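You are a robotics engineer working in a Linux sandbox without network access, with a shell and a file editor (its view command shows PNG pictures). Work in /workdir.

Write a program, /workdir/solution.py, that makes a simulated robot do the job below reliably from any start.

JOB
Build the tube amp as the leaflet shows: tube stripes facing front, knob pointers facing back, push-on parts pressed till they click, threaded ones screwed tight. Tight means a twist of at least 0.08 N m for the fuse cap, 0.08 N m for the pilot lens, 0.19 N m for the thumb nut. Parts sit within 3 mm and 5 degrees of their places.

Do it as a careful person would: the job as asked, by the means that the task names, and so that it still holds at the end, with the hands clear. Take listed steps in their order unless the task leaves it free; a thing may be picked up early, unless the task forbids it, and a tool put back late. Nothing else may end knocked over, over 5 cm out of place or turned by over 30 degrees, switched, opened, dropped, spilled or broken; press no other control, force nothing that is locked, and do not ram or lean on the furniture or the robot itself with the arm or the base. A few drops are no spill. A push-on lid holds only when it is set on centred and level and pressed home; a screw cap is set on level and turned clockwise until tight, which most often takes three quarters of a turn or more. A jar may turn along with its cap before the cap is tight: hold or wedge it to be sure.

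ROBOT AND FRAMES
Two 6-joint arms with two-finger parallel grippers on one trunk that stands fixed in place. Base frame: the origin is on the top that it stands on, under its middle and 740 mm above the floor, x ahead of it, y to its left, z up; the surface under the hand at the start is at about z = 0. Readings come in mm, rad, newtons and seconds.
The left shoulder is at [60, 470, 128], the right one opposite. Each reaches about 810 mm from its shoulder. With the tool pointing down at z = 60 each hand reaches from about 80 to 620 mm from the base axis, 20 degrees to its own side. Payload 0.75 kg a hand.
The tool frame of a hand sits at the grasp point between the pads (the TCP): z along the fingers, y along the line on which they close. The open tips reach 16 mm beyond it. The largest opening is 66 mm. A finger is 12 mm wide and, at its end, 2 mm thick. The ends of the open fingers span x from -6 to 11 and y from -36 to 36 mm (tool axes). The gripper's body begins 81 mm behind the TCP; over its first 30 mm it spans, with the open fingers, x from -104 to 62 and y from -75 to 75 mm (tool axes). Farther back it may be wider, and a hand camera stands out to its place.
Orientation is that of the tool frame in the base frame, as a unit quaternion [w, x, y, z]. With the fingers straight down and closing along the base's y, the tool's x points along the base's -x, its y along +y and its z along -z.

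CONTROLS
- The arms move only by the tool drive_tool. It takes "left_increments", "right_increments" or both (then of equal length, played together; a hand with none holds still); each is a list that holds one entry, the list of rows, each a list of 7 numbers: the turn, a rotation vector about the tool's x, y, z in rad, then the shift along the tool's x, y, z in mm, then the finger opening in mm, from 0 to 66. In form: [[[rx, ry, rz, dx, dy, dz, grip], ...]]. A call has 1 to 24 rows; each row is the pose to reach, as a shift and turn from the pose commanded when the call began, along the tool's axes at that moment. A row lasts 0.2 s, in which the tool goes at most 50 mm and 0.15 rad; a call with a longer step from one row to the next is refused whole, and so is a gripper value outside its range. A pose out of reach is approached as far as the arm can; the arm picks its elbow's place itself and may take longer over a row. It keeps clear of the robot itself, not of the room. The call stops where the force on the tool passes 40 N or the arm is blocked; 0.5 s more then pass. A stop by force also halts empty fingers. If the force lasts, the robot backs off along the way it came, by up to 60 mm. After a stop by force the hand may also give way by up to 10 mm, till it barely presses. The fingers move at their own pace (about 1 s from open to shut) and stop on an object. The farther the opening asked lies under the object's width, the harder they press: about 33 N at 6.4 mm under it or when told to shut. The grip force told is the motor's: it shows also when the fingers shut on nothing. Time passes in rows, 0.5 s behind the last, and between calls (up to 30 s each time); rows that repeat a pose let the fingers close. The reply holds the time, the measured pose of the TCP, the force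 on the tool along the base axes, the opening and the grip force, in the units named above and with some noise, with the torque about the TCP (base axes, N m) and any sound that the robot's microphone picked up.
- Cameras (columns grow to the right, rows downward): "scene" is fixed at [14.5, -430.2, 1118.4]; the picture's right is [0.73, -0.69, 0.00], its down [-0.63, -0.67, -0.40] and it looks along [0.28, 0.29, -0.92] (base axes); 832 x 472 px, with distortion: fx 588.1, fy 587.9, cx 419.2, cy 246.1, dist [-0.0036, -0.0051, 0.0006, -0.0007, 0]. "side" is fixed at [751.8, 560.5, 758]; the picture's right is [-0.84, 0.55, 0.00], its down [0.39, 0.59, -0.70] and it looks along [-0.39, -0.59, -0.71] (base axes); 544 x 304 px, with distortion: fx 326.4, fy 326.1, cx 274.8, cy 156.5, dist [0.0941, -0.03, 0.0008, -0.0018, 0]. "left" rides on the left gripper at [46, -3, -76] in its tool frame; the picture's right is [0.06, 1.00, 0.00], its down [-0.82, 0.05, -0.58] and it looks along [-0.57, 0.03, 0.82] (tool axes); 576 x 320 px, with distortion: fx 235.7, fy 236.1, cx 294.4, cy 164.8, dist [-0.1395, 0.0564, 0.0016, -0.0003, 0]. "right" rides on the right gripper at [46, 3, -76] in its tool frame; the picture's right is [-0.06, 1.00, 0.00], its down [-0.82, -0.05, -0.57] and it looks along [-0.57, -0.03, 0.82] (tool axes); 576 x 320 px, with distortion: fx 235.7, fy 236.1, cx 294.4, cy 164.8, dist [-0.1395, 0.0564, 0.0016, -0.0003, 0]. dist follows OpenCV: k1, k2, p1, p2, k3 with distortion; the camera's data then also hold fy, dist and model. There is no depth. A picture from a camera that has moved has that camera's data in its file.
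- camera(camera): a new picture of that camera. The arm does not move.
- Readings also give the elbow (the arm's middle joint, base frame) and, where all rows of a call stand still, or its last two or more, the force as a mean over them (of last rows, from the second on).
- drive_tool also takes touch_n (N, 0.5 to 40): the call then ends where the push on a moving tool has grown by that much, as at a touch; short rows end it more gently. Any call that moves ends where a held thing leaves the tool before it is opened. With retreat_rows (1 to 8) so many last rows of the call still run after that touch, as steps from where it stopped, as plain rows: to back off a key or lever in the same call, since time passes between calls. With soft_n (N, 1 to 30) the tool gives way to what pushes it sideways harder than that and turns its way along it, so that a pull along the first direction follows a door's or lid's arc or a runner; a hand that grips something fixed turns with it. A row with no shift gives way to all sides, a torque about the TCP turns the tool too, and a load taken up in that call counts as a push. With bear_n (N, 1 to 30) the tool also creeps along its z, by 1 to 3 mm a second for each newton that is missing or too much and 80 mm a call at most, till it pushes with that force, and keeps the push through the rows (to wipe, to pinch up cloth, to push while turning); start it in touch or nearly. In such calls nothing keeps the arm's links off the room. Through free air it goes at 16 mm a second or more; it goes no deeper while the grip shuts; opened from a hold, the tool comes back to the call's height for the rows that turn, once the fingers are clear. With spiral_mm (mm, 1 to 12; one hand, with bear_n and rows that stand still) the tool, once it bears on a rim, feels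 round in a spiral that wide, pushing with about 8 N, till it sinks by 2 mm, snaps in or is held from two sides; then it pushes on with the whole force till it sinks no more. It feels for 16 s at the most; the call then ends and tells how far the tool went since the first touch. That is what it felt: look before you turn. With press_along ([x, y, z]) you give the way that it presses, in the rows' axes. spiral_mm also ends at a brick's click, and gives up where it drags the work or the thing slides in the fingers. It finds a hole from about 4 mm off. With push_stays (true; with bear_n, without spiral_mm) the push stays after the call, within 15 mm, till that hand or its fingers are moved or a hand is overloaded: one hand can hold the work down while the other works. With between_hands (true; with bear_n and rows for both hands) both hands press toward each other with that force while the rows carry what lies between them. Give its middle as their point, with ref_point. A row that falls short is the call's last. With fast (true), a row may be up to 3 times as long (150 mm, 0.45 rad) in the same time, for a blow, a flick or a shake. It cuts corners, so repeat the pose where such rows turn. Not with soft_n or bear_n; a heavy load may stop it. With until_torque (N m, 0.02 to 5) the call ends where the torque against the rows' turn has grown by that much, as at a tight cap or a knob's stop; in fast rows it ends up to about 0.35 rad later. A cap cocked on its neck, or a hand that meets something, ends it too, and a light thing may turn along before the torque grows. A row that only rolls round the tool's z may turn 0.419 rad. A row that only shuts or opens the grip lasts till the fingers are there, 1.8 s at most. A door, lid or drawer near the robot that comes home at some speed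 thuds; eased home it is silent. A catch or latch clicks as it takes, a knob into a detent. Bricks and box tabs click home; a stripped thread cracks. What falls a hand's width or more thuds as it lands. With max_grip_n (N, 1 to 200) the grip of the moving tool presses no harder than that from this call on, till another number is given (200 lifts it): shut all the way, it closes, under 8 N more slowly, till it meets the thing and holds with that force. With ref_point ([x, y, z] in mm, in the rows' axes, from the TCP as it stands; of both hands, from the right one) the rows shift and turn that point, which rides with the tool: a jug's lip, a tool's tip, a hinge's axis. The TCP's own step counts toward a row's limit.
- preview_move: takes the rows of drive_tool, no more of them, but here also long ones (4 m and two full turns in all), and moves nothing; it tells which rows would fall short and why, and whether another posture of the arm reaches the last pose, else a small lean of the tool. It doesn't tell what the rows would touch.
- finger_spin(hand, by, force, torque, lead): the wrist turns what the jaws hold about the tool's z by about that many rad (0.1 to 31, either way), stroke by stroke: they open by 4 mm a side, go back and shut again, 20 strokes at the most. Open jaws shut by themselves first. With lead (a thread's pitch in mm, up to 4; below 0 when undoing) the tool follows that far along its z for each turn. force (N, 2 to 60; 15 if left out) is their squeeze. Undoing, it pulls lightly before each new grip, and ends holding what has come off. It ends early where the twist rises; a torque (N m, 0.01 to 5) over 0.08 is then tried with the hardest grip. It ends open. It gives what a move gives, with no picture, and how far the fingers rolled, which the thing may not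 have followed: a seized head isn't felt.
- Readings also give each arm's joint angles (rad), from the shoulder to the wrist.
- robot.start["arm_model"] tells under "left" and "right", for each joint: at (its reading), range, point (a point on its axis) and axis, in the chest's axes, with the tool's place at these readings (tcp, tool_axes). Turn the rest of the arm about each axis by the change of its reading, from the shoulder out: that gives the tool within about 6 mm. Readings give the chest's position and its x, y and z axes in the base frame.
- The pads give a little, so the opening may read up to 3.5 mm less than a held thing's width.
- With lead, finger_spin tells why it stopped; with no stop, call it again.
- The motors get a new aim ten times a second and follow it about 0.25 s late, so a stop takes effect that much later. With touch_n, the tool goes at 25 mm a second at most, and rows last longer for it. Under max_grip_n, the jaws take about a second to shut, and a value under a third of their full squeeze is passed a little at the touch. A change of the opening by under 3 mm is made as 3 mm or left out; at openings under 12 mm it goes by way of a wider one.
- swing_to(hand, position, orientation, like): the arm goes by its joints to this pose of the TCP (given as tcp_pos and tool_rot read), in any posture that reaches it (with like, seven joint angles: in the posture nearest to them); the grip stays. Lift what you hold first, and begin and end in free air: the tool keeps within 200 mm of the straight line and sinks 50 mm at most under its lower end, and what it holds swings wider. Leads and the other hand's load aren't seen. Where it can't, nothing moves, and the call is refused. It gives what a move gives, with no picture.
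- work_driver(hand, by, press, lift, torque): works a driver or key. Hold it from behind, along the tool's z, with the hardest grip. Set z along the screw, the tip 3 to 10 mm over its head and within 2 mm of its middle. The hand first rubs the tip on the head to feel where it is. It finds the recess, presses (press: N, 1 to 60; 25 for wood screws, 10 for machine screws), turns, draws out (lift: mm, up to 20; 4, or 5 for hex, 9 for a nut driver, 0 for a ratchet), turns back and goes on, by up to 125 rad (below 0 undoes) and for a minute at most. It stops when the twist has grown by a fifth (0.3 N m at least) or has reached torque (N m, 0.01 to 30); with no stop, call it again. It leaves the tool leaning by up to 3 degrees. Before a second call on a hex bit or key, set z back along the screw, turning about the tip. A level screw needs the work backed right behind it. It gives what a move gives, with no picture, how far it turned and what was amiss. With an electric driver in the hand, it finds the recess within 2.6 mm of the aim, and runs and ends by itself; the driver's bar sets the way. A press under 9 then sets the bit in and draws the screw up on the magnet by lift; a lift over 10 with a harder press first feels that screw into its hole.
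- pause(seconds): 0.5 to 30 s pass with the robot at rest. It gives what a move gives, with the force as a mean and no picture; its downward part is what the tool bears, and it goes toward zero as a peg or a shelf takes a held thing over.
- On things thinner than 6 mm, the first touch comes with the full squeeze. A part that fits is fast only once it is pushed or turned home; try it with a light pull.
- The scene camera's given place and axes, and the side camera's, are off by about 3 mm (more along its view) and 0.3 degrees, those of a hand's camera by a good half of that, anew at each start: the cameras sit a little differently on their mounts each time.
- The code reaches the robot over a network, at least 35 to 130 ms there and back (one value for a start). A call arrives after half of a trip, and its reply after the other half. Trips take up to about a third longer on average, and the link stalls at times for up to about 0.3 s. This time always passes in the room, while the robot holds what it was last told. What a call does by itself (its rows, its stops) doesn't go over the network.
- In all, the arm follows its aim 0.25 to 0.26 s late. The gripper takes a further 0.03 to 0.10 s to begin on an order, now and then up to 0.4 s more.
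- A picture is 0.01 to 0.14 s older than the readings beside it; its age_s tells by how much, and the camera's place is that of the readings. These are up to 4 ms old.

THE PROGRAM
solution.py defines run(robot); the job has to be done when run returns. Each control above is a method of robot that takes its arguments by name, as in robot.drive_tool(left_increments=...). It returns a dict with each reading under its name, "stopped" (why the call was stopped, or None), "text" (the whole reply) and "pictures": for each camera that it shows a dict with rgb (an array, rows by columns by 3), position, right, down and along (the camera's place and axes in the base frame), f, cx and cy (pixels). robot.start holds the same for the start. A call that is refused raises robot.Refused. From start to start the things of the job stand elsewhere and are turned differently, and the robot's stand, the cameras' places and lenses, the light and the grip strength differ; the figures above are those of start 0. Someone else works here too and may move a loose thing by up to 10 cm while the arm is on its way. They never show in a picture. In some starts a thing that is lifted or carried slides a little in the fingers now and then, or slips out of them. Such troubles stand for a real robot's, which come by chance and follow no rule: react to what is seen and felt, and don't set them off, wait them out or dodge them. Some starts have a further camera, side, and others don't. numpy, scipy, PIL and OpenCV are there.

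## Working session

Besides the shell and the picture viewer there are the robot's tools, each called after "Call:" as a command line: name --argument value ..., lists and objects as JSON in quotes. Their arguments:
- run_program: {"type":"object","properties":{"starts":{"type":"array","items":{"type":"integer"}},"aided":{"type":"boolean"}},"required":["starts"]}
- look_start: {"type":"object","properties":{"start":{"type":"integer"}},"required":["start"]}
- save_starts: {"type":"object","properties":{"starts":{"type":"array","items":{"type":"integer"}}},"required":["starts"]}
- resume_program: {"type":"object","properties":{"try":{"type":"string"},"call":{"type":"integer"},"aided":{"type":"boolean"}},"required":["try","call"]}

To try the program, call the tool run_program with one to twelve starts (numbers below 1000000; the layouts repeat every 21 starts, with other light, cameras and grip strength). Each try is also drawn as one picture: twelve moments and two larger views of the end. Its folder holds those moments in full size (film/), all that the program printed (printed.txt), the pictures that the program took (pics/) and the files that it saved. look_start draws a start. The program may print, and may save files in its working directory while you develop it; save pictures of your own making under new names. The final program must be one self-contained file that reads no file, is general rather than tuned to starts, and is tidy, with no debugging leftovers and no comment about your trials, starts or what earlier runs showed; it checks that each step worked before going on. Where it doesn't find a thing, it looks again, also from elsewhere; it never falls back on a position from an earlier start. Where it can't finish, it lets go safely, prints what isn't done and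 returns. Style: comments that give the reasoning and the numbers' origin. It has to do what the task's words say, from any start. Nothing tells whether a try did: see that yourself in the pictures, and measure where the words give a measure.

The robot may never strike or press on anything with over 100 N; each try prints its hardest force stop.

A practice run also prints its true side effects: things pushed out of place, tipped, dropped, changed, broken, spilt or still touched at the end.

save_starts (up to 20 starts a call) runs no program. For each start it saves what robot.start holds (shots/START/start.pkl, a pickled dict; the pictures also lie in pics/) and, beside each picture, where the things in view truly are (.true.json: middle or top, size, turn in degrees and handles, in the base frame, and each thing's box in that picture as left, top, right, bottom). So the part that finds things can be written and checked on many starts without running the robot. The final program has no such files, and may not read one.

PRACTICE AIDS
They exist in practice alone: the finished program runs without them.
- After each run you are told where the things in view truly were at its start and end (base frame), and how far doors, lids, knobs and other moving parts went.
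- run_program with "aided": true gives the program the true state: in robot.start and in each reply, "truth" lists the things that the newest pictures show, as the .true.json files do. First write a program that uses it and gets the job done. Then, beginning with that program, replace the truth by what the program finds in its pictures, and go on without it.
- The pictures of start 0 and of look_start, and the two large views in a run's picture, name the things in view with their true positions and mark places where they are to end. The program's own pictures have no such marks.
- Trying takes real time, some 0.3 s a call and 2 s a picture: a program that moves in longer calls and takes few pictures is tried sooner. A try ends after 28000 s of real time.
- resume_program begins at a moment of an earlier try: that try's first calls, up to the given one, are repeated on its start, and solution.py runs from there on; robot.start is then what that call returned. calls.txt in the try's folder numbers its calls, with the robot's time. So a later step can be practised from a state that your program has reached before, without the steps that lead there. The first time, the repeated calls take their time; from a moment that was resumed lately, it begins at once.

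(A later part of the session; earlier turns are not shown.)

```bash
cd /workdir && cat src/d_shapes.py src/e_arm.py
```

```text
# ------------------------------------------------------------------------------------------------
# What the things look like
# ------------------------------------------------------------------------------------------------
# All sizes come from fitting these models to close hand-camera pictures taken from many sides.

class Printed:
    """A shape whose edges and dots lie on its top, so that the same ones show from anywhere above."""

    def __init__(self, edges, dots=()):
        self.edges, self.dots = np.vstack(edges), np.reshape(dots, (-1, 3))

    def marks(self, eye):
        return self.edges, self.dots

    def sketches(self, frames, eye):
        return frames, self.edges[::1 + len(self.edges) // 150], None


class Turned:
    """A shape that is round about its z. Its origin is the middle of its lower end."""

    def __init__(self, outline, rims, bends=(), glass=None, paints=(), mark=()):
        """Outline, rims and bends are pairs of z and radius. The outline bounds what is opaque, from the
        bottom up. Rims always show as edges; bends, the soft corners of a dome, only where the sight grazes
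        them. Glass is a clear wall: z from, z to and radius. Paints are z, radius and colour of places on
        the surface. The mark is the edges of a stripe or pointer."""
        self.outline = np.array(outline, float)
        self.height = self.outline[-1, 0]
        self.walls = [(*low, *high) for low, high in zip(self.outline, self.outline[1:]) if high[0] - low[0] > 1.4]
        if glass:
            self.walls.append((glass[0], glass[2], glass[1], glass[2]))
        self.rims, self.bends = (np.vstack([np.zeros((0, 7))] + [ring(0, 0, z, r, 0, int(8 + 2.4 * r)) for z, r in circles])
                                 for circles in (rims, bends))
        self.mark = np.vstack(mark) if mark else None
        spots = np.array([(r * np.cos(a), r * np.sin(a), z, PAINTS.index(paint))
                          for z, r, paint in paints for a in rad([-50, -25, 0, 25, 50])])
        # For searching: a fixed number of edge points and painted spots, as seen from every 10 degrees of height.
        self.edge_table, self.spot_table = [], []
        for angle in rad(np.arange(5, 180, 10)):
            eye = 300 * (np.sin(angle) * X + np.cos(angle) * Z) + self.height / 2 * Z
            edges, shown = self.marks(eye)[0], ~self.covers(spots[:, :3], eye)
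            self.edge_table.append(edges[np.linspace(0, len(edges) - 1, 60).astype(int)])
            self.spot_table.append(np.c_[spots[:, :3], np.where(shown, spots[:, 3], -1)])
        self.edge_table, self.spot_table = np.array(self.edge_table), np.array(self.spot_table)

    def facing(self, points, eye, dz):
        """Above zero where the wall dz higher than each point is turned toward the eye."""
        z, radius = points[:, 2] + dz, np.hypot(points[:, 0], points[:, 1])
        slope = (np.interp(z + 0.01, *self.outline.T) - np.interp(z - 0.01, *self.outline.T)) / 0.02
        return (np.c_[points[:, :2], -slope * radius] * (eye - points)).sum(1)

    def covers(self, points, eye):
        """Whether the shape hides these points of its own from the eye."""
        ray = points[..., None, :] + unit(eye - points)[..., None, :] * np.geomspace(1, 70, 16)[:, None]
        radius = np.interp(ray[..., 2], *self.outline.T, left=0, right=0)
        return (np.hypot(ray[..., 0], ray[..., 1]) < radius - 0.2).any(-1)

    def marks(self, eye):
        """The edges that an eye at this place sees, and no dots."""
        grazed = self.facing(self.bends[:, :3], eye, -0.1) * self.facing(self.bends[:, :3], eye, 0.1) < 0
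        edges = [self.rims, self.bends[grazed]]
        for z0, r0, z1, r1 in self.walls:
            graze = (r0 + (r1 - r0) / (z1 - z0) * (eye[2] - z0)) / np.hypot(*eye[:2])
            for side in (-1, 1) * int(abs(graze) < 1):
                a = np.arctan2(eye[1], eye[0]) + side * np.arccos(graze)
                out, count = np.array([np.cos(a), np.sin(a), 0]), int(np.ceil((z1 - z0) / 2.5))
                edges.append(line(r0 * out + z0 * Z, r1 * out + z1 * Z, 0, 2 * count + 1)[1::2])
        edges = np.vstack(edges)
        return edges[~self.covers(edges[:, :3], eye)], np.zeros((0, 3))

    def shows_mark(self, eyes, cosine=0.3):
        """Whether the mark is turned well toward these eyes: a pointer lies on the top, a stripe on the wall."""
        middle = self.mark[:, :3].mean(0)
        outward = Z if middle[2] >= self.height else unit(middle * [1, 1, 0])
        return unit(eyes - middle) @ outward > cosine

    def sketches(self, frames, eye):
        """The frames turned to face the eye, and the tabled edges and spots for each."""
        x, y, z = np.einsum("ni,nij->jn", eye - place_of(frames), frames[:, :3, :3])
        row = np.minimum(np.arctan2(np.hypot(x, y), z - self.height / 2) // rad(10), 17).astype(int)
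        return frames @ turn(Z, np.arctan2(y, x)), self.edge_table[row], self.spot_table[row]


class Marked:
    """A turned shape together with its stripe or pointer, once it is known roughly where that is."""

    def __init__(self, shape):
        self.shape = shape

    def marks(self, eye):
        edges, dots = self.shape.marks(eye)
        return np.vstack([edges] + [self.shape.mark] * int(self.shape.shows_mark(eye))), dots


def rectangle(x, y, z, polarity=0, count=25, corner=6):
    """Edge points of a level rectangle with these half sides, without its corners."""
    corners = np.array([(-x, -y, z), (x, -y, z), (x, y, z), (-x, y, z)], float)
    return np.vstack([line(a + corner * unit(b - a), b - corner * unit(b - a), polarity, count)
                      for a, b in zip(corners, np.roll(corners, -1, 0))])


# The chassis's frame lies on the table under the middle octal socket; x runs to the right and y to the back.
PLATE = 56.0
FUSE_AT, LENS_AT = (-155.0, -82.0), (157.0, -82.0)
KNOBS_AT = [(x, -72.0) for x in (34.0, 73.0, 112.0)]
SMALL_AT = [(x, -60.0) for x in (-104.0, -58.0, -12.0)]
CLAMPS_AT = [(x, 74.0) for x in (-29.0, 29.0)]
OCTALS_AT = [(x, 0.0) for x in (-58.0, 0.0, 58.0)]
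POSTS_AT = [(x, 0.0) for x in (-104.0, 104.0)]
FUSE_TOP, LENS_TOP, SHAFT_TOP, SMALL_TOP, CLAMP_TOP, OCTAL_TOP = 79.0, 66.0, 70.0, 64.5, 68.0, 71.0
POST_TOP, STUD_TOP = 160.0, 180.0

CHASSIS = Printed(
    [ring(*at, OCTAL_TOP - 0.55, 17.8, 0, 40) for at in OCTALS_AT]
    + [ring(*at, SMALL_TOP, 12.1, -1) for at in SMALL_AT] + [ring(*at, SMALL_TOP - 1, 6.2, 1, 20) for at in SMALL_AT]
    + [ring(*at, CLAMP_TOP, 15.7, 1, 36) for at in CLAMPS_AT]
    + [ring(*FUSE_AT, FUSE_TOP, 8.9, 0, 20), ring(*LENS_AT, LENS_TOP - 0.4, 10, 0, 20), ring(*LENS_AT, LENS_TOP, 7.5, 0, 20),
       line((-178.8, 105, 53.5), (-178.8, -105, 53.5), -1), line((178.8, -105, 53.5), (178.8, 105, 53.5), -1),
       line((170, 110.1, 52), (-170, 110.1, 52), -1, 40), line((-170, -110.1, 52), (170, -110.1, 52), -1, 40)],
    # Printed dots round the knob shafts, and the octal sockets' pin holes but for the two beside the keyway.
    [(x + 16.2 * np.sin(a), y + 16.2 * np.cos(a), PLATE) for x, y in KNOBS_AT for a in rad(np.arange(-135, 136, 27))]
    + [(x + 8.9 * np.cos(a), y + 8.9 * np.sin(a), OCTAL_TOP) for x, y in OCTALS_AT for a in rad(np.arange(-22.5, 203, 45))])
CHASSIS_BODY = box((-184, 184), (-110, 110), (0, PLATE))
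CHASSIS_FITTINGS = (
    [box((side * 88, side * 171), (63, 96), (PLATE, PLATE + 62)) for side in (-1, 1)]
    + [box((side * 99, side * 160), (50, 108), (PLATE, PLATE + 54)) for side in (-1, 1)]
    + [cylinder(*at, (PLATE, POST_TOP), 7) for at in POSTS_AT] + [cylinder(*at, (POST_TOP, STUD_TOP), 3) for at in POSTS_AT]
    + [cylinder(*at, (PLATE, OCTAL_TOP), 18) for at in OCTALS_AT] + [cylinder(*at, (PLATE, SMALL_TOP), 12) for at in SMALL_AT]
    + [cylinder(*at, (PLATE, CLAMP_TOP), 18) for at in CLAMPS_AT] + [cylinder(*at, (PLATE, SHAFT_TOP), 3) for at in KNOBS_AT]
    + [cylinder(*FUSE_AT, (PLATE, FUSE_TOP), 9), cylinder(*LENS_AT, (PLATE, LENS_TOP), 10)])

# Two boards hold the parts: one has rings for the tubes, the other rings for fuse and lens and rests for the guard.
BOARD_TOP = 8.0
BOARD_BODY = box((-126, 126), (-99, 99), (0, BOARD_TOP))
SMALL_RINGS, BIG_RINGS = ([(x, y) for y in (-62.0, 0.0, 62.0)] for x in (-96.0, -32.0))
FUSE_RING, LENS_RING = (90.0, 68.0), (90.0, 12.0)
TUBE_BOARD = Printed([rectangle(126, 99, BOARD_TOP, 0, 30)] + [ring(*at, 16, 13.3, 1, 12) for at in SMALL_RINGS]
                     + [ring(*at, 23.5, 18, 1, 12) for at in BIG_RINGS])
TUBE_BOARD_FITTINGS = [cylinder(*at, (0, 16), 13.5) for at in SMALL_RINGS] + [cylinder(*at, (0, 23.5), 18) for at in BIG_RINGS]
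KNOB_BOARD = Printed([rectangle(126, 99, BOARD_TOP, 0, 30), ring(*FUSE_RING, 30, 8.9, 0, 20), ring(*FUSE_RING, 30, 3.7, 0, 10),
                      ring(*LENS_RING, 16, 10.4, 0, 20), ring(*LENS_RING, 16, 6.4, 0, 14)])
KNOB_BOARD_FITTINGS = ([cylinder(*FUSE_RING, (0, 30), 9), cylinder(*LENS_RING, (0, 16), 10.5)]
                       + [box((x - 6, x + 6), (-90, -30), (0, 20)) for x in (-65, 65)])

# The leaflet stands on a wedge, 422 wide, and leans back by 28 degrees. Its frame lies at the middle of its foot.
LEAN = turn(Y, rad(28))
LEAFLET = Printed([moved_edges(LEAN, edges) for edges in (line((0, 205, 1), (0, -205, 1), -1, 60),
                                                          line((0, 211, 10), (0, 211, 200)), line((0, -211, 10), (0, -211, 200)))])
LEAFLET_BODY = box((0, 150), (-213, 213), (-80, 310)).moved(LEAN)


def octal_tube(height, base):
    """A big tube: spigot, base with its stripe, and in the glass a mica disc, the anode and a mirror dome."""
    dome = [(height - 8, 13.4), (height - 4, 11.2)]
    return Turned([(0, 4), (14, 4), (14, 15.8), (34, 15.8), (34, 4), (42, 4), (42, 13), (42.6, 13), (42.6, 7),
                   (height - 12.3, 7), (height - 12.3, 14.2), *dome, (height + 0.8, 0)],
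                  [(14, 15.8), (34, 15.8), (42.6, 13), (42.6, 7), (height - 12.3, 14.2)], dome, (34, height - 11, 14.3),
                  [(20, 15.8, base), (28, 15.8, base), (52, 7, "dark"), (height - 22, 7, "dark")],
                  [line((3.1, -16.1, 17), (3.1, -16.1, 32), -1, 10), line((-3.1, -16.1, 32), (-3.1, -16.1, 17), -1, 10)])


GUARD_BODY = box((-118, 118), (-23, 23), (0, 8))
LENS_DOME = [(20.3, 8.3), (22.7, 6.9), (24.1, 3.9)]
SMALL_DOME = [(46.4, 10), (50.8, 7.6)]
SHAPES = {
    "fuse cap": Turned([(0, 3), (21.3, 3), (21.3, 12.1), (35, 12.1)], [(0, 3), (21.3, 12.1), (35, 12.1)],
                       paints=[(2, 3, "glint"), (19, 3, "glint"), (28, 12.1, "grey"), (35, 6, "grey")]),
    "pilot lens": Turned([(0, 6), (7, 6), (7, 11.7), (18, 11.7), (18, 9.1), *LENS_DOME, (24.6, 0)],
                         [(0, 6), (7, 6), (7, 11.7), (18, 11.7), (18, 9.1)], LENS_DOME,
                         paints=[(*at, "green") for at in LENS_DOME] + [(3, 6, "glint"), (12, 11.7, "glint")]),
    "knob": Turned([(0, 12.5), (2, 12.5), (2, 10.9), (18, 10.3)], [(0, 3.2), (1, 12.5), (18, 10.3)],
                   paints=[(0, 8, "dark"), (1, 12.5, "dark"), (7, 10.7, "dark"), (13, 10.5, "dark"), (18, 7, "grey")],
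                   mark=[line((1.3, 1, 18.4), (1.3, 9.5, 18.4), -1, 12), line((-1.3, 9.5, 18.4), (-1.3, 1, 18.4), -1, 12)]),
    "small tube": Turned([(0, 1), (14, 1), (14, 9.3), (14.5, 9.3), (14.5, 5.1), (43.6, 5.1), (43.6, 10.3), *SMALL_DOME, (54.7, 0)],
                         [(14.5, 9.3), (14.5, 5.1), (43.6, 10.3)], SMALL_DOME, (7, 45, 10.5),
                         [(z, 5.1, "dark") for z in (19, 26, 33)] + [(52.5, 4, "grey")]),
    "shield": Turned([(0, 14.8), (10, 14.8), (13, 14.3), (60.2, 14.3), (62, 13)], [(0, 14.8), (0, 13.5), (62, 13), (62, 6.7)],
                     [(60.2, 14.3)], paints=[(z, 14.3, "red") for z in (15, 31, 47)] + [(62, 10, "red")]),
    "capacitor": Turned([(0, 13), (1, 14), (75, 14), (76, 13)], [(76, 11.5)], [(0, 13), (1, 14), (75, 14), (76, 13)],
                        paints=[(z, 14, "blue") for z in (15, 38, 61)] + [(0, 6, "blue"), (76, 6, "grey")]),
    "power tube": octal_tube(92, "dark"),
    "rectifier": octal_tube(84, "orange"),
    "guard": Printed([rectangle(118, 23, 8, 0, 20)] + [ring(x, 0, 8, 3.6, 0, 14) for x in (-104, 104)]
                     + [line((x + 2.6 * side, -14 * side, 8.4), (x + 2.6 * side, 14 * side, 8.4), -1, 4)
                        for x in np.arange(-78, 79, 12) for side in (-1, 1)]),
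    "thumb nut": Turned([(0, 7), (4, 7), (4, 12.8), (14, 12.8)], [(0, 3.1), (0, 7), (4, 12.8), (14, 12.8), (14, 3.1)],
                        paints=[(4, 10, "brass"), (9, 12.8, "brass"), (14, 10, "brass"), (14, 6, "brass")]),
}




# ------------------------------------------------------------------------------------------------
# An arm: where it truly is, and how to get it where it should be
# ------------------------------------------------------------------------------------------------

# A joint comes to rest this far behind its command (friction) and this far below it (weight).
FRICTION = np.array([2.7, 15.0, 6.0, 2.5, 3.2, 3.4]) * 1e-3
SAG = np.array([0.0, 14.0, 5.0, 0.0, 3.0, 0.0]) * 1e-3
STIFFNESS = np.array([170, 220, 390, 62, 150, 20]) * 1e3  # N mm per rad, from pushing on the chassis
# What the readings leave open, as standard deviations: the joints' zeros, the twist of the arm's stand
# against the chassis as the scene camera has placed it, and the twist of the camera on its mount.
ERROR_SIZES = np.r_[rad([0.8, 0.5, 0.7, 2.0, 2.5, 3.0]), rad([0.2, 0.2, 0.6]), 6, 6, 1, rad([0.17] * 3), 1.3, 1.3, 1.8]
VIEW_ERROR = spread(0.08, 0.25)  # what these errors leave unexplained of a camera's pose
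ROW_TURN, ROW_SHIFT, ROWS = 0.14, 46.0, 20  # under drive_tool's limits, and a call stays under half a turn


class Arm:
    """Joint angles here are those read; poses are true ones, as far as the pictures have taught the errors."""

    def __init__(self, robot, side):
        self.robot, self.side = robot, side
        model = robot.start["arm_model"][side]
        self.shoulder = np.add(robot.start["chest position"], model["point"][1])
        self.errors, self.doubt = np.zeros(18), np.diag(ERROR_SIZES ** 2)
        self.opening, self.part, self.clicks = FULL_OPENING, None, 0
        self.note(robot.start)
        self.command, self.friction = self.joints - SAG, np.zeros(6)  # the latter: how far the command leads each joint
        self.nominal_mount = inv(joint_frames(self.shoulder, self.joints)[-1]) @ camera_pose(robot.start["pictures"][side])

    def note(self, reply):
        """Takes over the readings of a reply."""
        w, *xyz = reply[self.side + "_tool_rot"]
        self.joints = solve_joints(self.shoulder, pose(reply[self.side + "_tcp_pos"], Rotation.from_quat([*xyz, w]).as_matrix()))
        self.width, self.force = reply[self.side + "_width"], np.array(reply[self.side + "_ft_force"])
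        self.torque, self.reply = np.array(reply[self.side + "_wrist_torque"]), reply
        self.clicks += "snap" in reply["text"]
        return reply

    @property
    def stand(self):
        return pose(self.shoulder) @ nudged(np.eye(4), self.errors[6:12]) @ pose(-self.shoulder)

    @property
    def mount(self):
        return self.nominal_mount @ nudged(np.eye(4), self.errors[12:])

    @property
    def tool(self):
        return self.tool_at(self.joints)

    def tool_at(self, joints):
        return self.stand @ joint_frames(self.shoulder, joints + self.errors[:6])[-1]

    def joints_for(self, tool):
        return solve_joints(self.shoulder, inv(self.stand) @ tool) - self.errors[:6]

    def error_slopes(self, joints=None):
        """How each error twists the camera."""
        joints = self.joints if joints is None else joints
        tool = self.tool_at(joints)
        camera = tool @ self.mount
        return np.hstack([carried(place_of(camera) - place_of(tool)) @ jacobian(self.shoulder, joints + self.errors[:6]),
                          carried(place_of(camera) - self.shoulder), np.kron(np.eye(2), camera[:3, :3])])

    def picture(self):
        reply = self.robot.camera(camera=self.side)
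        picture = reply["pictures"][self.side]
        self.clicks += "snap" in reply["text"]
        # The arm creeps on a little after a move, and the picture comes with the fresher reading.
        self.joints = solve_joints(self.shoulder, camera_pose(picture) @ inv(self.nominal_mount))
        view = View(picture, self.side)
        view.joints = self.joints
        view.block_fingers(inv(self.mount), self.width)
        self.locate(view)
        return view

    def locate(self, view):
        """Gives a view of this hand its pose, by the errors as they are known now."""
        slopes = self.error_slopes(view.joints)
        view.frame, view.doubt = self.tool_at(view.joints) @ self.mount, slopes @ self.doubt @ slopes.T + VIEW_ERROR

    def drive(self, rows, **options):
        """Plays rows of turn and shift with the fingers' present order. Gives why it stopped, if it did."""
        rows = np.c_[rows, np.full(len(rows), self.opening)]
        stopped = self.note(self.robot.drive_tool(**{self.side + "_increments": [rows.tolist()]}, **options))["stopped"]
        if stopped:
            self.command, self.friction = self.joints, np.clip(SAG, -FRICTION, FRICTION)  # a stop sets the command to the reading
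        return stopped

    def strain(self, joints, force, point):
        """How far the command must lead the soft joints for the tool's point to push straight down with this force.
        A command that merely lies lower would also push sideways, and so tilt the part or slide the chassis."""
        lever = self.tool_at(joints)[:3, :3] @ point
        return -force * np.r_[np.cross(lever, Z), Z] @ jacobian(self.shoulder, joints + self.errors[:6]) / STIFFNESS

    def follow(self, path, rest=0, force=0.0, point=(0, 0, 0), pace=ROW_SHIFT, **options):
        """Moves through these joint angles, leading each joint by its friction, and pushing down if a force is given.
        The command goes at most `pace` mm a row and stands still for `rest` rows at the end."""
        leads = [self.friction]
        for step in np.diff(np.vstack([self.joints, path]), axis=0):
            # A step of a tenth of the friction isn't worth turning the lead round, which is itself that uncertain.
            leads.append(np.clip(leads[-1] + 10 * step, -FRICTION, FRICTION))
        strains = np.array([self.strain(joints, force, point) for joints in path]) if force else 0
        commands = np.vstack([self.command, np.add(path, leads[1:]) - SAG + strains])
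        while True:
            poses = joint_frames(self.shoulder, commands)[-1]
            steps = twist_between(poses[:-1], poses[1:])
            long = np.flatnonzero((norm(steps[:, :3], axis=1) > ROW_TURN) | (norm(steps[:, 3:], axis=1) > pace))
            if not len(long):
                break
            commands = np.insert(commands, long + 1, (commands[long] + commands[long + 1]) / 2, axis=0)
        poses = np.concatenate([poses] + [poses[-1:]] * rest)
        for first in range(0, len(poses) - 1, ROWS):
            rows = inv(poses[first]) @ poses[first + 1:first + 1 + ROWS]
            stopped = self.drive(np.c_[rotation_vector(rows[:, :3, :3]), place_of(rows)], **options)
            if stopped:
                return stopped
        self.command, self.friction = commands[-1], leads[-1]
        if not force:  # in free air the readings show where the command truly lies
            self.friction = 0.7 * self.friction + 0.3 * np.clip(self.command + SAG - self.joints, -FRICTION, FRICTION)
            self.command = self.joints + self.friction - SAG
        return None

    def line(self, goal, step):
        """Joint angles along the straight line to a pose."""
        twist = twist_between(self.tool, goal)
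        count = int(np.ceil(max(norm(twist[3:]) / step, norm(twist[:3]) / 0.1, 1e-6)))
        path = self.joints_for(nudged(self.tool, np.linspace(0, 1, count + 1)[1:, None] * twist))
        if joint_slack(path).min() < -0.1 or np.abs(np.diff(np.vstack([self.joints, path]), axis=0)).max() > 1.0:
            raise Trouble(f"the {self.side} arm can't go straight there")
        return path

    def glide(self, goal, step=12.0, **options):
        return self.follow(self.line(goal, step), **options)

    def settle(self, goal, point=(0, 0, 0), across=1.2, upright=1.8):
        """Goes straight to a pose and corrects till a point of the tool is within these mm of its place.
        Each move ends about 1 mm off by chance, so finer limits only mean more tries."""
        for _ in range(4):
            off = (apply(self.tool, [point]) - apply(goal, [point]))[0]
            if norm(off[:2]) < across and abs(off[2]) < upright and norm(twist_between(self.tool, goal)[:3]) < rad(1):
                return
            # The shoulder has the most friction, and leaving the height as it is mostly spares it a reversal.
            stopped = self.glide(shift(z=off[2] * (abs(off[2]) < upright)) @ goal, rest=1)
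            if stopped:
                raise Trouble(f"the {self.side} arm was stopped: {stopped}")

    def relax(self):
        """Takes the push off, and stays where it is."""
        self.friction = np.zeros(6)
        self.follow([self.joints], pace=15)

    def feel_for_hole(self, radius):
        """Bears down lightly and feels round for the hole that a held part has missed."""
        self.drive(np.zeros((2, 6)), bear_n=8, spiral_mm=radius, press_along=(-self.tool[2, :3]).tolist())
        self.command, self.friction = self.joints, np.clip(SAG, -FRICTION, FRICTION)

    def set_fingers(self, opening, **options):
        self.opening = float(np.clip(opening, 0, FULL_OPENING))
        self.drive(np.zeros((1, 6)), **options)
```

```bash
cd /workdir && cat src/e_things.py
```

```text
# ------------------------------------------------------------------------------------------------
# Things: finding them in pictures and keeping track of them
# ------------------------------------------------------------------------------------------------

MODEL_ERROR = spread(0.3, 0.15)  # edges are never quite where a model has them
SIZE_ERROR = 0.015  # blur makes dark things look smaller and light ones larger, and so misleads on their distance


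def grid(xs, ys, step):
    """Rows and columns of points on the table."""
    return np.stack(np.meshgrid(np.arange(xs[0], xs[1] + 1e-6, step), np.arange(ys[0], ys[1] + 1e-6, step), [0.0]), -1)[:, :, 0]


class Thing:
    """Something rigid, with its pose and the covariance of that pose's twist."""

    def __init__(self, shape, body, frame=None, doubt=None):
        self.shape, self.body, self.frame, self.doubt = shape, body, frame, doubt

    def solids(self):
        return [] if self.frame is None else [solid.moved(self.frame) for solid in self.body]

    def refine(self, view, solids, view_doubt=None):
        """A Kalman update from one picture. Gives the share of the thing's marks that were hit, or None if it isn't in view."""
        lever = carried(place_of(self.frame) - view.eye)
        outer = lever @ (view.doubt if view_doubt is None else view_doubt) @ lever.T + MODEL_ERROR
        sight = np.r_[0, 0, 0, place_of(self.frame) - view.eye]
        outer += np.outer(sight, sight) * SIZE_ERROR ** 2
        prior = 2 * (self.doubt + outer)
        found = fit(view, self.shape, self.frame, prior, solids)
        if found is not None and found.share >= 0.5:
            twist, noise = found.alone(self.frame, prior)
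            gain = self.doubt @ inv(self.doubt + noise + outer)
            self.frame, self.doubt = nudged(self.frame, gain @ twist), (np.eye(6) - gain) @ self.doubt
        return found and found.share


class Stand(Thing):
    """The chassis, a board or the leaflet: it stands flat on the table and may slide when it is pushed."""

    def search(self, views, xs, ys, yaws=(0, 360)):
        """Tries every place and turn within these bounds, then the best ones more finely."""
        def best(places, yaws, blur):
            results = []
            for yaw in yaws:
                scores = evidence(views, self.shape, pose(places) @ turn(Z, yaw), np.ones((len(views), len(places))), blur)
                results.append((scores.max(), yaw, places[scores.argmax()]))
            return sorted(results, key=lambda result: -result[0])

        rough, near = best(grid(xs, ys, 8).reshape(-1, 3), rad(np.arange(*yaws, 4)), 2.0), grid((-8, 8), (-8, 8), 2).reshape(-1, 3)
        score, yaw, place = max((best(place + near, yaw + rad(np.arange(-3, 3.1)), 1.0)[0] for _, yaw, place in rough[:8]),
                                key=lambda result: result[0])
        self.frame, self.doubt = pose(place) @ turn(Z, yaw), spread((0.1, 0.1, 1.5), (6, 6, 0.4))
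        return score


@dataclass(eq=False)
class Kind:
    name: str
    count: int
    core: float  # the height of a point deep in the part ...
    paint: str  # ... that shows this paint from every side
    sections: tuple  # its bulk as cylinders: z from, z to, radius
    rests: tuple  # the angles of its axis from the vertical at which it can lie
    grips: tuple  # where along it the fingers may take it
    width: float  # between the fingers

    def __post_init__(self):
        self.shape = SHAPES[self.name]
        self.round = isinstance(self.shape, Turned)
        self.body = [cylinder(0, 0, (low, high), radius) for low, high, radius in self.sections] if self.round else [GUARD_BODY]
        self.height = self.sections[-1][1]
        self.marked = self.round and self.shape.mark is not None
        self.size = max(self.core, self.height - self.core, self.sections[-1][2])
        # Spheres that fill it: rows of x, y, z and radius.
        if self.round:
            rows = []
            for low, high, radius in self.sections:
                small = min(radius, (high - low) / 2)
                around = np.unique((ring(0, 0, 0, radius - small, count=8)[:, :2]).round(3), axis=0)
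                rows += [(*at, z, small) for z in np.linspace(low + small, high - small, int((high - low - 1) / small)) for at in around]
            self.spheres = np.array(rows)
        else:
            self.spheres = np.array([(x, y, 4, 4) for x in np.linspace(-114, 114, 20) for y in (-19, 0, 19)])
        # The tool's poses on it, by grip and by spin about its axis. A grip is a place on the part, a lean of the
        # hand about the line on which the fingers close, and a depth between the fingers.
        places = [h * Z for h in self.grips] if self.round else [(x, 0, 4) for x in self.grips]
        grips = np.array([pose(place) @ turn(Y, lean) @ HAND_DOWN @ shift(-PAD, 0, -depth)
                          for place in places for lean in rad(np.arange(-150, 151, 15)) for depth in (5, 10)])
        self.opening, self.spins = self.width + 10, 36 if self.round else 2
        hand = hand_spheres(self.opening)
        grips = grips[clearance(self.body, apply(grips, hand[:, :3]), hand[:, 3]) > 2.5]
        self.grasps = self.spun(np.arange(self.spins)) @ grips[:, None]

    def spun(self, steps):
        return turn(Z, steps * 2 * np.pi / self.spins)

    def fits_among(self, solids, frames, slack):
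        """Whether a part in these poses is clear of the solids, but for a stem that may stand in a ring."""
        bulk = self.spheres[self.spheres[:, 2] > self.sections[0][1]] if len(self.sections) > 1 else self.spheres
        return clearance(solids, apply(frames, bulk[:, :3]), bulk[:, 3]) > -slack

    def rest_height(self, pitch):
        """How high the core is when the part rests on a flat top at this angle."""
        return max((self.core - z) * np.cos(pitch) + radius * np.sin(pitch) for low, high, radius in self.sections for z in (low, high))


# In the order of the search: what is told apart most easily comes first and then stands in the way of mistakes.
ANY_WAY = (0, 60, 90, 120, 150, 180)
KINDS = {kind.name: kind for kind in (
    Kind("shield", 3, 31, "red", ((0, 62, 14.8),), (0, 90, 180), (50, 40, 30), 28.6),
    Kind("capacitor", 2, 38, "blue", ((0, 76, 14),), (0, 90, 180), (64, 52, 38), 28),
    Kind("thumb nut", 2, 9, "brass", ((0, 4, 7), (4, 14, 12.8)), (0, 90, 180), (9, 11), 25.6),
    Kind("guard", 1, 8, "grey", ((0, 8, 118),), (0,), (-50, -25, 0, 25, 50), 46),
    Kind("rectifier", 1, 56, "dark", ((0, 14, 9), (14, 34, 16), (34, 85, 14.4)), (0, 90), (62, 52, 44), 28.8),
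    Kind("power tube", 2, 60, "dark", ((0, 14, 9), (14, 34, 16), (34, 93, 14.4)), (0, 90), (70, 58, 44), 28.8),
    Kind("small tube", 3, 46, "grey", ((0, 7, 6), (7, 55, 10.5)), (0, 90), (38, 30), 21),
    Kind("knob", 3, 11, "grey", ((0, 18, 11.5),), (0, 95, 180), (9, 12), 21.4),
    Kind("pilot lens", 1, 15, "green", ((0, 7, 6), (7, 18, 11.7), (18, 24.6, 5)), ANY_WAY, (12.5,), 23.4),
    Kind("fuse cap", 1, 28, "grey", ((0, 21.3, 3), (21.3, 35, 12.1)), ANY_WAY, (28,), 24.2),
)}


class Part(Thing):
    def __init__(self, kind, frame):
        super().__init__(kind.shape, kind.body, frame, spread(4, 2))
        self.kind = kind
        self.hold = None  # its pose in the tool's frame while it is held
        self.seat = None  # where it has been set in on the chassis
        self.way_back = None  # the move that puts it where it was taken from

    @property
    def core(self):
        return place_of(self.frame) + self.kind.core * axis_of(self.frame)

    @property
    def oriented(self):
        """Whether its turn about its axis is known, as far as that matters."""
        return not self.kind.marked or isinstance(self.shape, Marked)

    @property
    def load(self):
        """Its spheres in the axes of the tool that holds it."""
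        return np.c_[apply(self.hold, self.kind.spheres[:, :3]), self.kind.spheres[:, 3]]

    def straighten(self):
        """What stands or lies nearly straight does so exactly: the table tells that better than the pictures."""
        axis = axis_of(self.frame)
        for rest in (Z, -Z, unit(axis * [1, 1, 0])):
            if angle_between(axis, rest) < rad(4):
                self.frame = aligned(self.frame @ shift(z=self.kind.core), rest) @ shift(z=-self.kind.core)

    def move(self, frame):
        turned = np.kron(np.eye(2), frame[:3, :3] @ self.frame[:3, :3].T)
        self.frame, self.doubt = frame, turned @ self.doubt @ turned.T

    def loosen(self, degrees, mm, frame=None):
        """Allows for a turn and a shift that no picture has shown yet: about the core, or along the axes of a frame."""
        frame = pose(self.core) if frame is None else frame
        lever = carried(place_of(self.frame - frame)) @ np.kron(np.eye(2), frame[:3, :3])
        self.doubt = self.doubt + lever @ spread(degrees, mm) @ lever.T

    def find_mark(self, views, solids):
        """Turns the pose about the part's axis till the stripe or pointer meets the pictures'. Gives how well it does, up to 1."""
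        shape = self.kind.shape
        frames = self.frame @ turn(Z, rad(np.arange(0, 360, 2)))
        total, count = 0, 0.3
        for view in views:
            uv, across = view.normals(shape.mark, inv(frames) @ view.frame)
            seen = shape.shows_mark(apply(inv(frames), [view.eye])[:, 0]) & view.sees(apply(frames, shape.mark[:, :3]), solids).all(1)
            # Both of its edges must be there, for one alone may be a highlight's.
            total += seen * view.agreement(view.slopes(0.8), uv, across, shape.mark[:, 6]).reshape(len(frames), 2, -1).mean(2).min(1)
            count += seen
        best = np.argmax(total / count)
        if (total / count)[best] > 0.35:  # true marks reach 0.6 to 0.8
            self.frame, self.shape = frames[best], Marked(shape)
            self.doubt[:3, :3] += np.outer(axis_of(self.frame), axis_of(self.frame)) * rad(3) ** 2
        return (total / count)[best]


@dataclass(eq=False)
class Seat:
    """Where a part is to go: a socket of the chassis, a ring of a board, or just a place on the table."""
    kind: Kind
    stand: Stand
    spot: np.ndarray  # the part's pose in the stand's frame once it is home
    rims: tuple = ()  # how high above home it is where it has to get past an edge, from the top down
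    play: float = 0.0  # how high it stays till it is pressed or screwed home
    torque: float = 0.0  # in N m, if it is screwed in
    part: Part = None
    fast: bool = False

    @property
    def depth(self):
        return max(self.rims, default=0)

    @property
    def frame(self):
        return self.spot if self.stand is None else self.stand.frame @ self.spot

    def holds(self, part):
        """Whether the part stands in it, if only loosely."""
        x, y, z = place_of(inv(self.frame) @ part.frame)
        return np.hypot(x, y) < 6 and z < self.depth + 4 and axis_of(part.frame)[2] > 0.85


def chassis_seats(chassis):
    """The leaflet's steps 2 to 9, in its order. Heights are those of the part's lower end: at home, and at each edge that it must get past."""
    rows = [("fuse cap", [FUSE_AT], 57.7, [FUSE_TOP], 4, 0.08),
            ("pilot lens", [LENS_AT], 59, [LENS_TOP], 4, 0.08),
            ("knob", KNOBS_AT, 59, [SHAFT_TOP], 1, 0),
            ("small tube", SMALL_AT, 58.5, [SMALL_TOP], 1, 0),
            ("shield", SMALL_AT, 56, [110, SMALL_TOP], 2, 0),
            ("capacitor", CLAMPS_AT, 56, [CLAMP_TOP], 1, 0),
            ("power tube", OCTALS_AT[:2], 57, [OCTAL_TOP], 1, 0),
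            ("rectifier", OCTALS_AT[2:], 57, [OCTAL_TOP], 1, 0),
            ("guard", [(0, 0)], POST_TOP, [STUD_TOP], 0, 0),
            ("thumb nut", POSTS_AT, 168, [STUD_TOP], 4, 0.19)]
    return [Seat(KINDS[name], chassis, shift(*at, home), tuple(np.subtract(rims, home)), play, torque)
            for name, places, home, rims, play, torque in rows for at in places]


def evidence(views, shape, frames, weights, blur):
    """The likeness over all views. A view counts by its weight; what few views show counts less."""
    total, count = np.zeros(len(frames)), np.full(len(frames), 0.3)
    for view, weight in zip(views, weights):
        some = weight > 0
        if some.any():
            score, share = likeness(view, shape, frames[some], blur)
            total[some] += weight[some] * share * score
            count[some] += weight[some] * share
    return total / count


def view_weights(views, points, solids):
    """How much each view tells about each point: nothing if it is hidden or far, and less from beyond 300 mm."""
    big, weights = [solid for solid in solids if solid.half.min() > 12], []
    for view in views:
        weight = np.minimum(300 / norm(points - view.eye, axis=-1), 1) ** 2
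        weight[weight < 0.45] = 0
        weight[weight > 0] *= view.sees(points[weight > 0], big)
        weights.append(weight)
    return np.array(weights)


def promising(kind, views, cores, weights):
    """How promising each place for a core is: all views should show its paint there, among edges of every direction."""
    total = 0
    for view, weight in zip(views, weights):
        slopes, scale = view.slopes(1.3).astype(np.float32), min(0.5 * kind.size, 12) * view.focal[0] / 300
        xx, xy, yy = (cv2.GaussianBlur(slopes[..., i] * slopes[..., j], (0, 0), scale) for i, j in ((0, 0), (0, 1), (1, 1)))
        corner = np.sqrt(np.maximum(xx + yy - (kind.size < 30) * np.hypot(xx - yy, 2 * xy), 0))  # a long part's edges are parallel
        painted = cv2.GaussianBlur((view.paints >> PAINTS.index(kind.paint) & 1).astype(np.float32), (0, 0), 2)
        total = total + weight * view.lookup(corner * (0.15 + painted ** 2), view.project(cores))
    return total / (weights.sum(0) + 0.5)


def seek(kind, views, places, weights, solids, guesses, random):
    """Seeks parts of a kind that rest on a grid of places, clear of the solids, or near one of the guessed poses.
    The weights are those of view_weights for the places. Gives scores and poses, the best first."""
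    to_origin = shift(z=-kind.core)
    heights = np.array([kind.rest_height(pitch) for pitch in rad(kind.rests)])
    starts = [(frame @ inv(to_origin), view_weights(views, apply(frame, [kind.core * Z]), solids)[:, 0]) for frame in guesses]
    for pitch, height, promise in zip(rad(kind.rests), heights, promising(kind, views, places + heights[:, None, None, None] * Z, weights[:, None])):
        cores = places + height * Z
        promise[promise > 0] *= clearance(solids, cores[promise > 0][:, None], 0) > 5
        promise *= promise >= 0.6 * cv2.dilate(promise, np.ones((9, 9)))  # so that one bold thing can't take all tries
        best = np.unravel_index(np.argsort(-promise, None)[:min(int(6000 / kind.size), np.count_nonzero(promise))], promise.shape)
        turns = 1 if kind.round and np.sin(pitch) < 0.01 else int(kind.size)
        frames = (pose(cores[best][:, None]) @ turn(Z, np.arange(turns) * 2 * np.pi / turns) @ turn(Y, pitch)).reshape(-1, 4, 4)
        tried = np.repeat(weights[:, best[0], best[1]], turns, 1)
        scores = evidence(views, kind.shape, frames @ to_origin, tried, 2.0)
        left = kind.fits_among(solids, frames @ to_origin, 6 if kind.round else 30)
        for _ in range(4 + 3 * kind.count):
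            if left.any():
                i = np.flatnonzero(left)[scores[left].argmax()]
                starts.append((frames[i], tried[:, i]))
                left &= (norm(place_of(frames) - place_of(frames[i]), axis=1) > 12) | (axis_of(frames) @ axis_of(frames[i]) < 0)
    if not starts:
        return []

    # Each start climbs by random steps that get smaller.
    frames, weights = (np.array(column) for column in zip(*starts))
    for step, blur in ((2.0, 2.0), (2.0, 2.0), (1.5, 2.0), (1.5, 1.3), (1.0, 1.3), (0.7, 1.0), (0.4, 1.0)):
        twists = random.normal(0, step * np.r_[np.array([0.7, 0.7, 1]) / kind.size, 1, 1, 0.7], (len(frames), 40, 6))
        # Along its length a long part looks much the same, the guard even from stripe to stripe.
        twists[:, 20:, 3:] += frames[:, None, :3, 2 * kind.round] * random.normal(0, step * kind.size / 12, (len(frames), 20, 1))
        twists[:, 0] = 0
        tried = nudged(frames[:, None], twists)
        scores = evidence(views, kind.shape, tried.reshape(-1, 4, 4) @ to_origin, np.repeat(weights.T, 40, 1), blur).reshape(-1, 40)
        scores -= ~kind.fits_among(solids, tried @ to_origin, 4)
        frames, scores = tried[np.arange(len(frames)), scores.argmax(1)], scores.max(1)
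    return [(scores[i], frames[i] @ to_origin) for i in np.argsort(-scores)]
```

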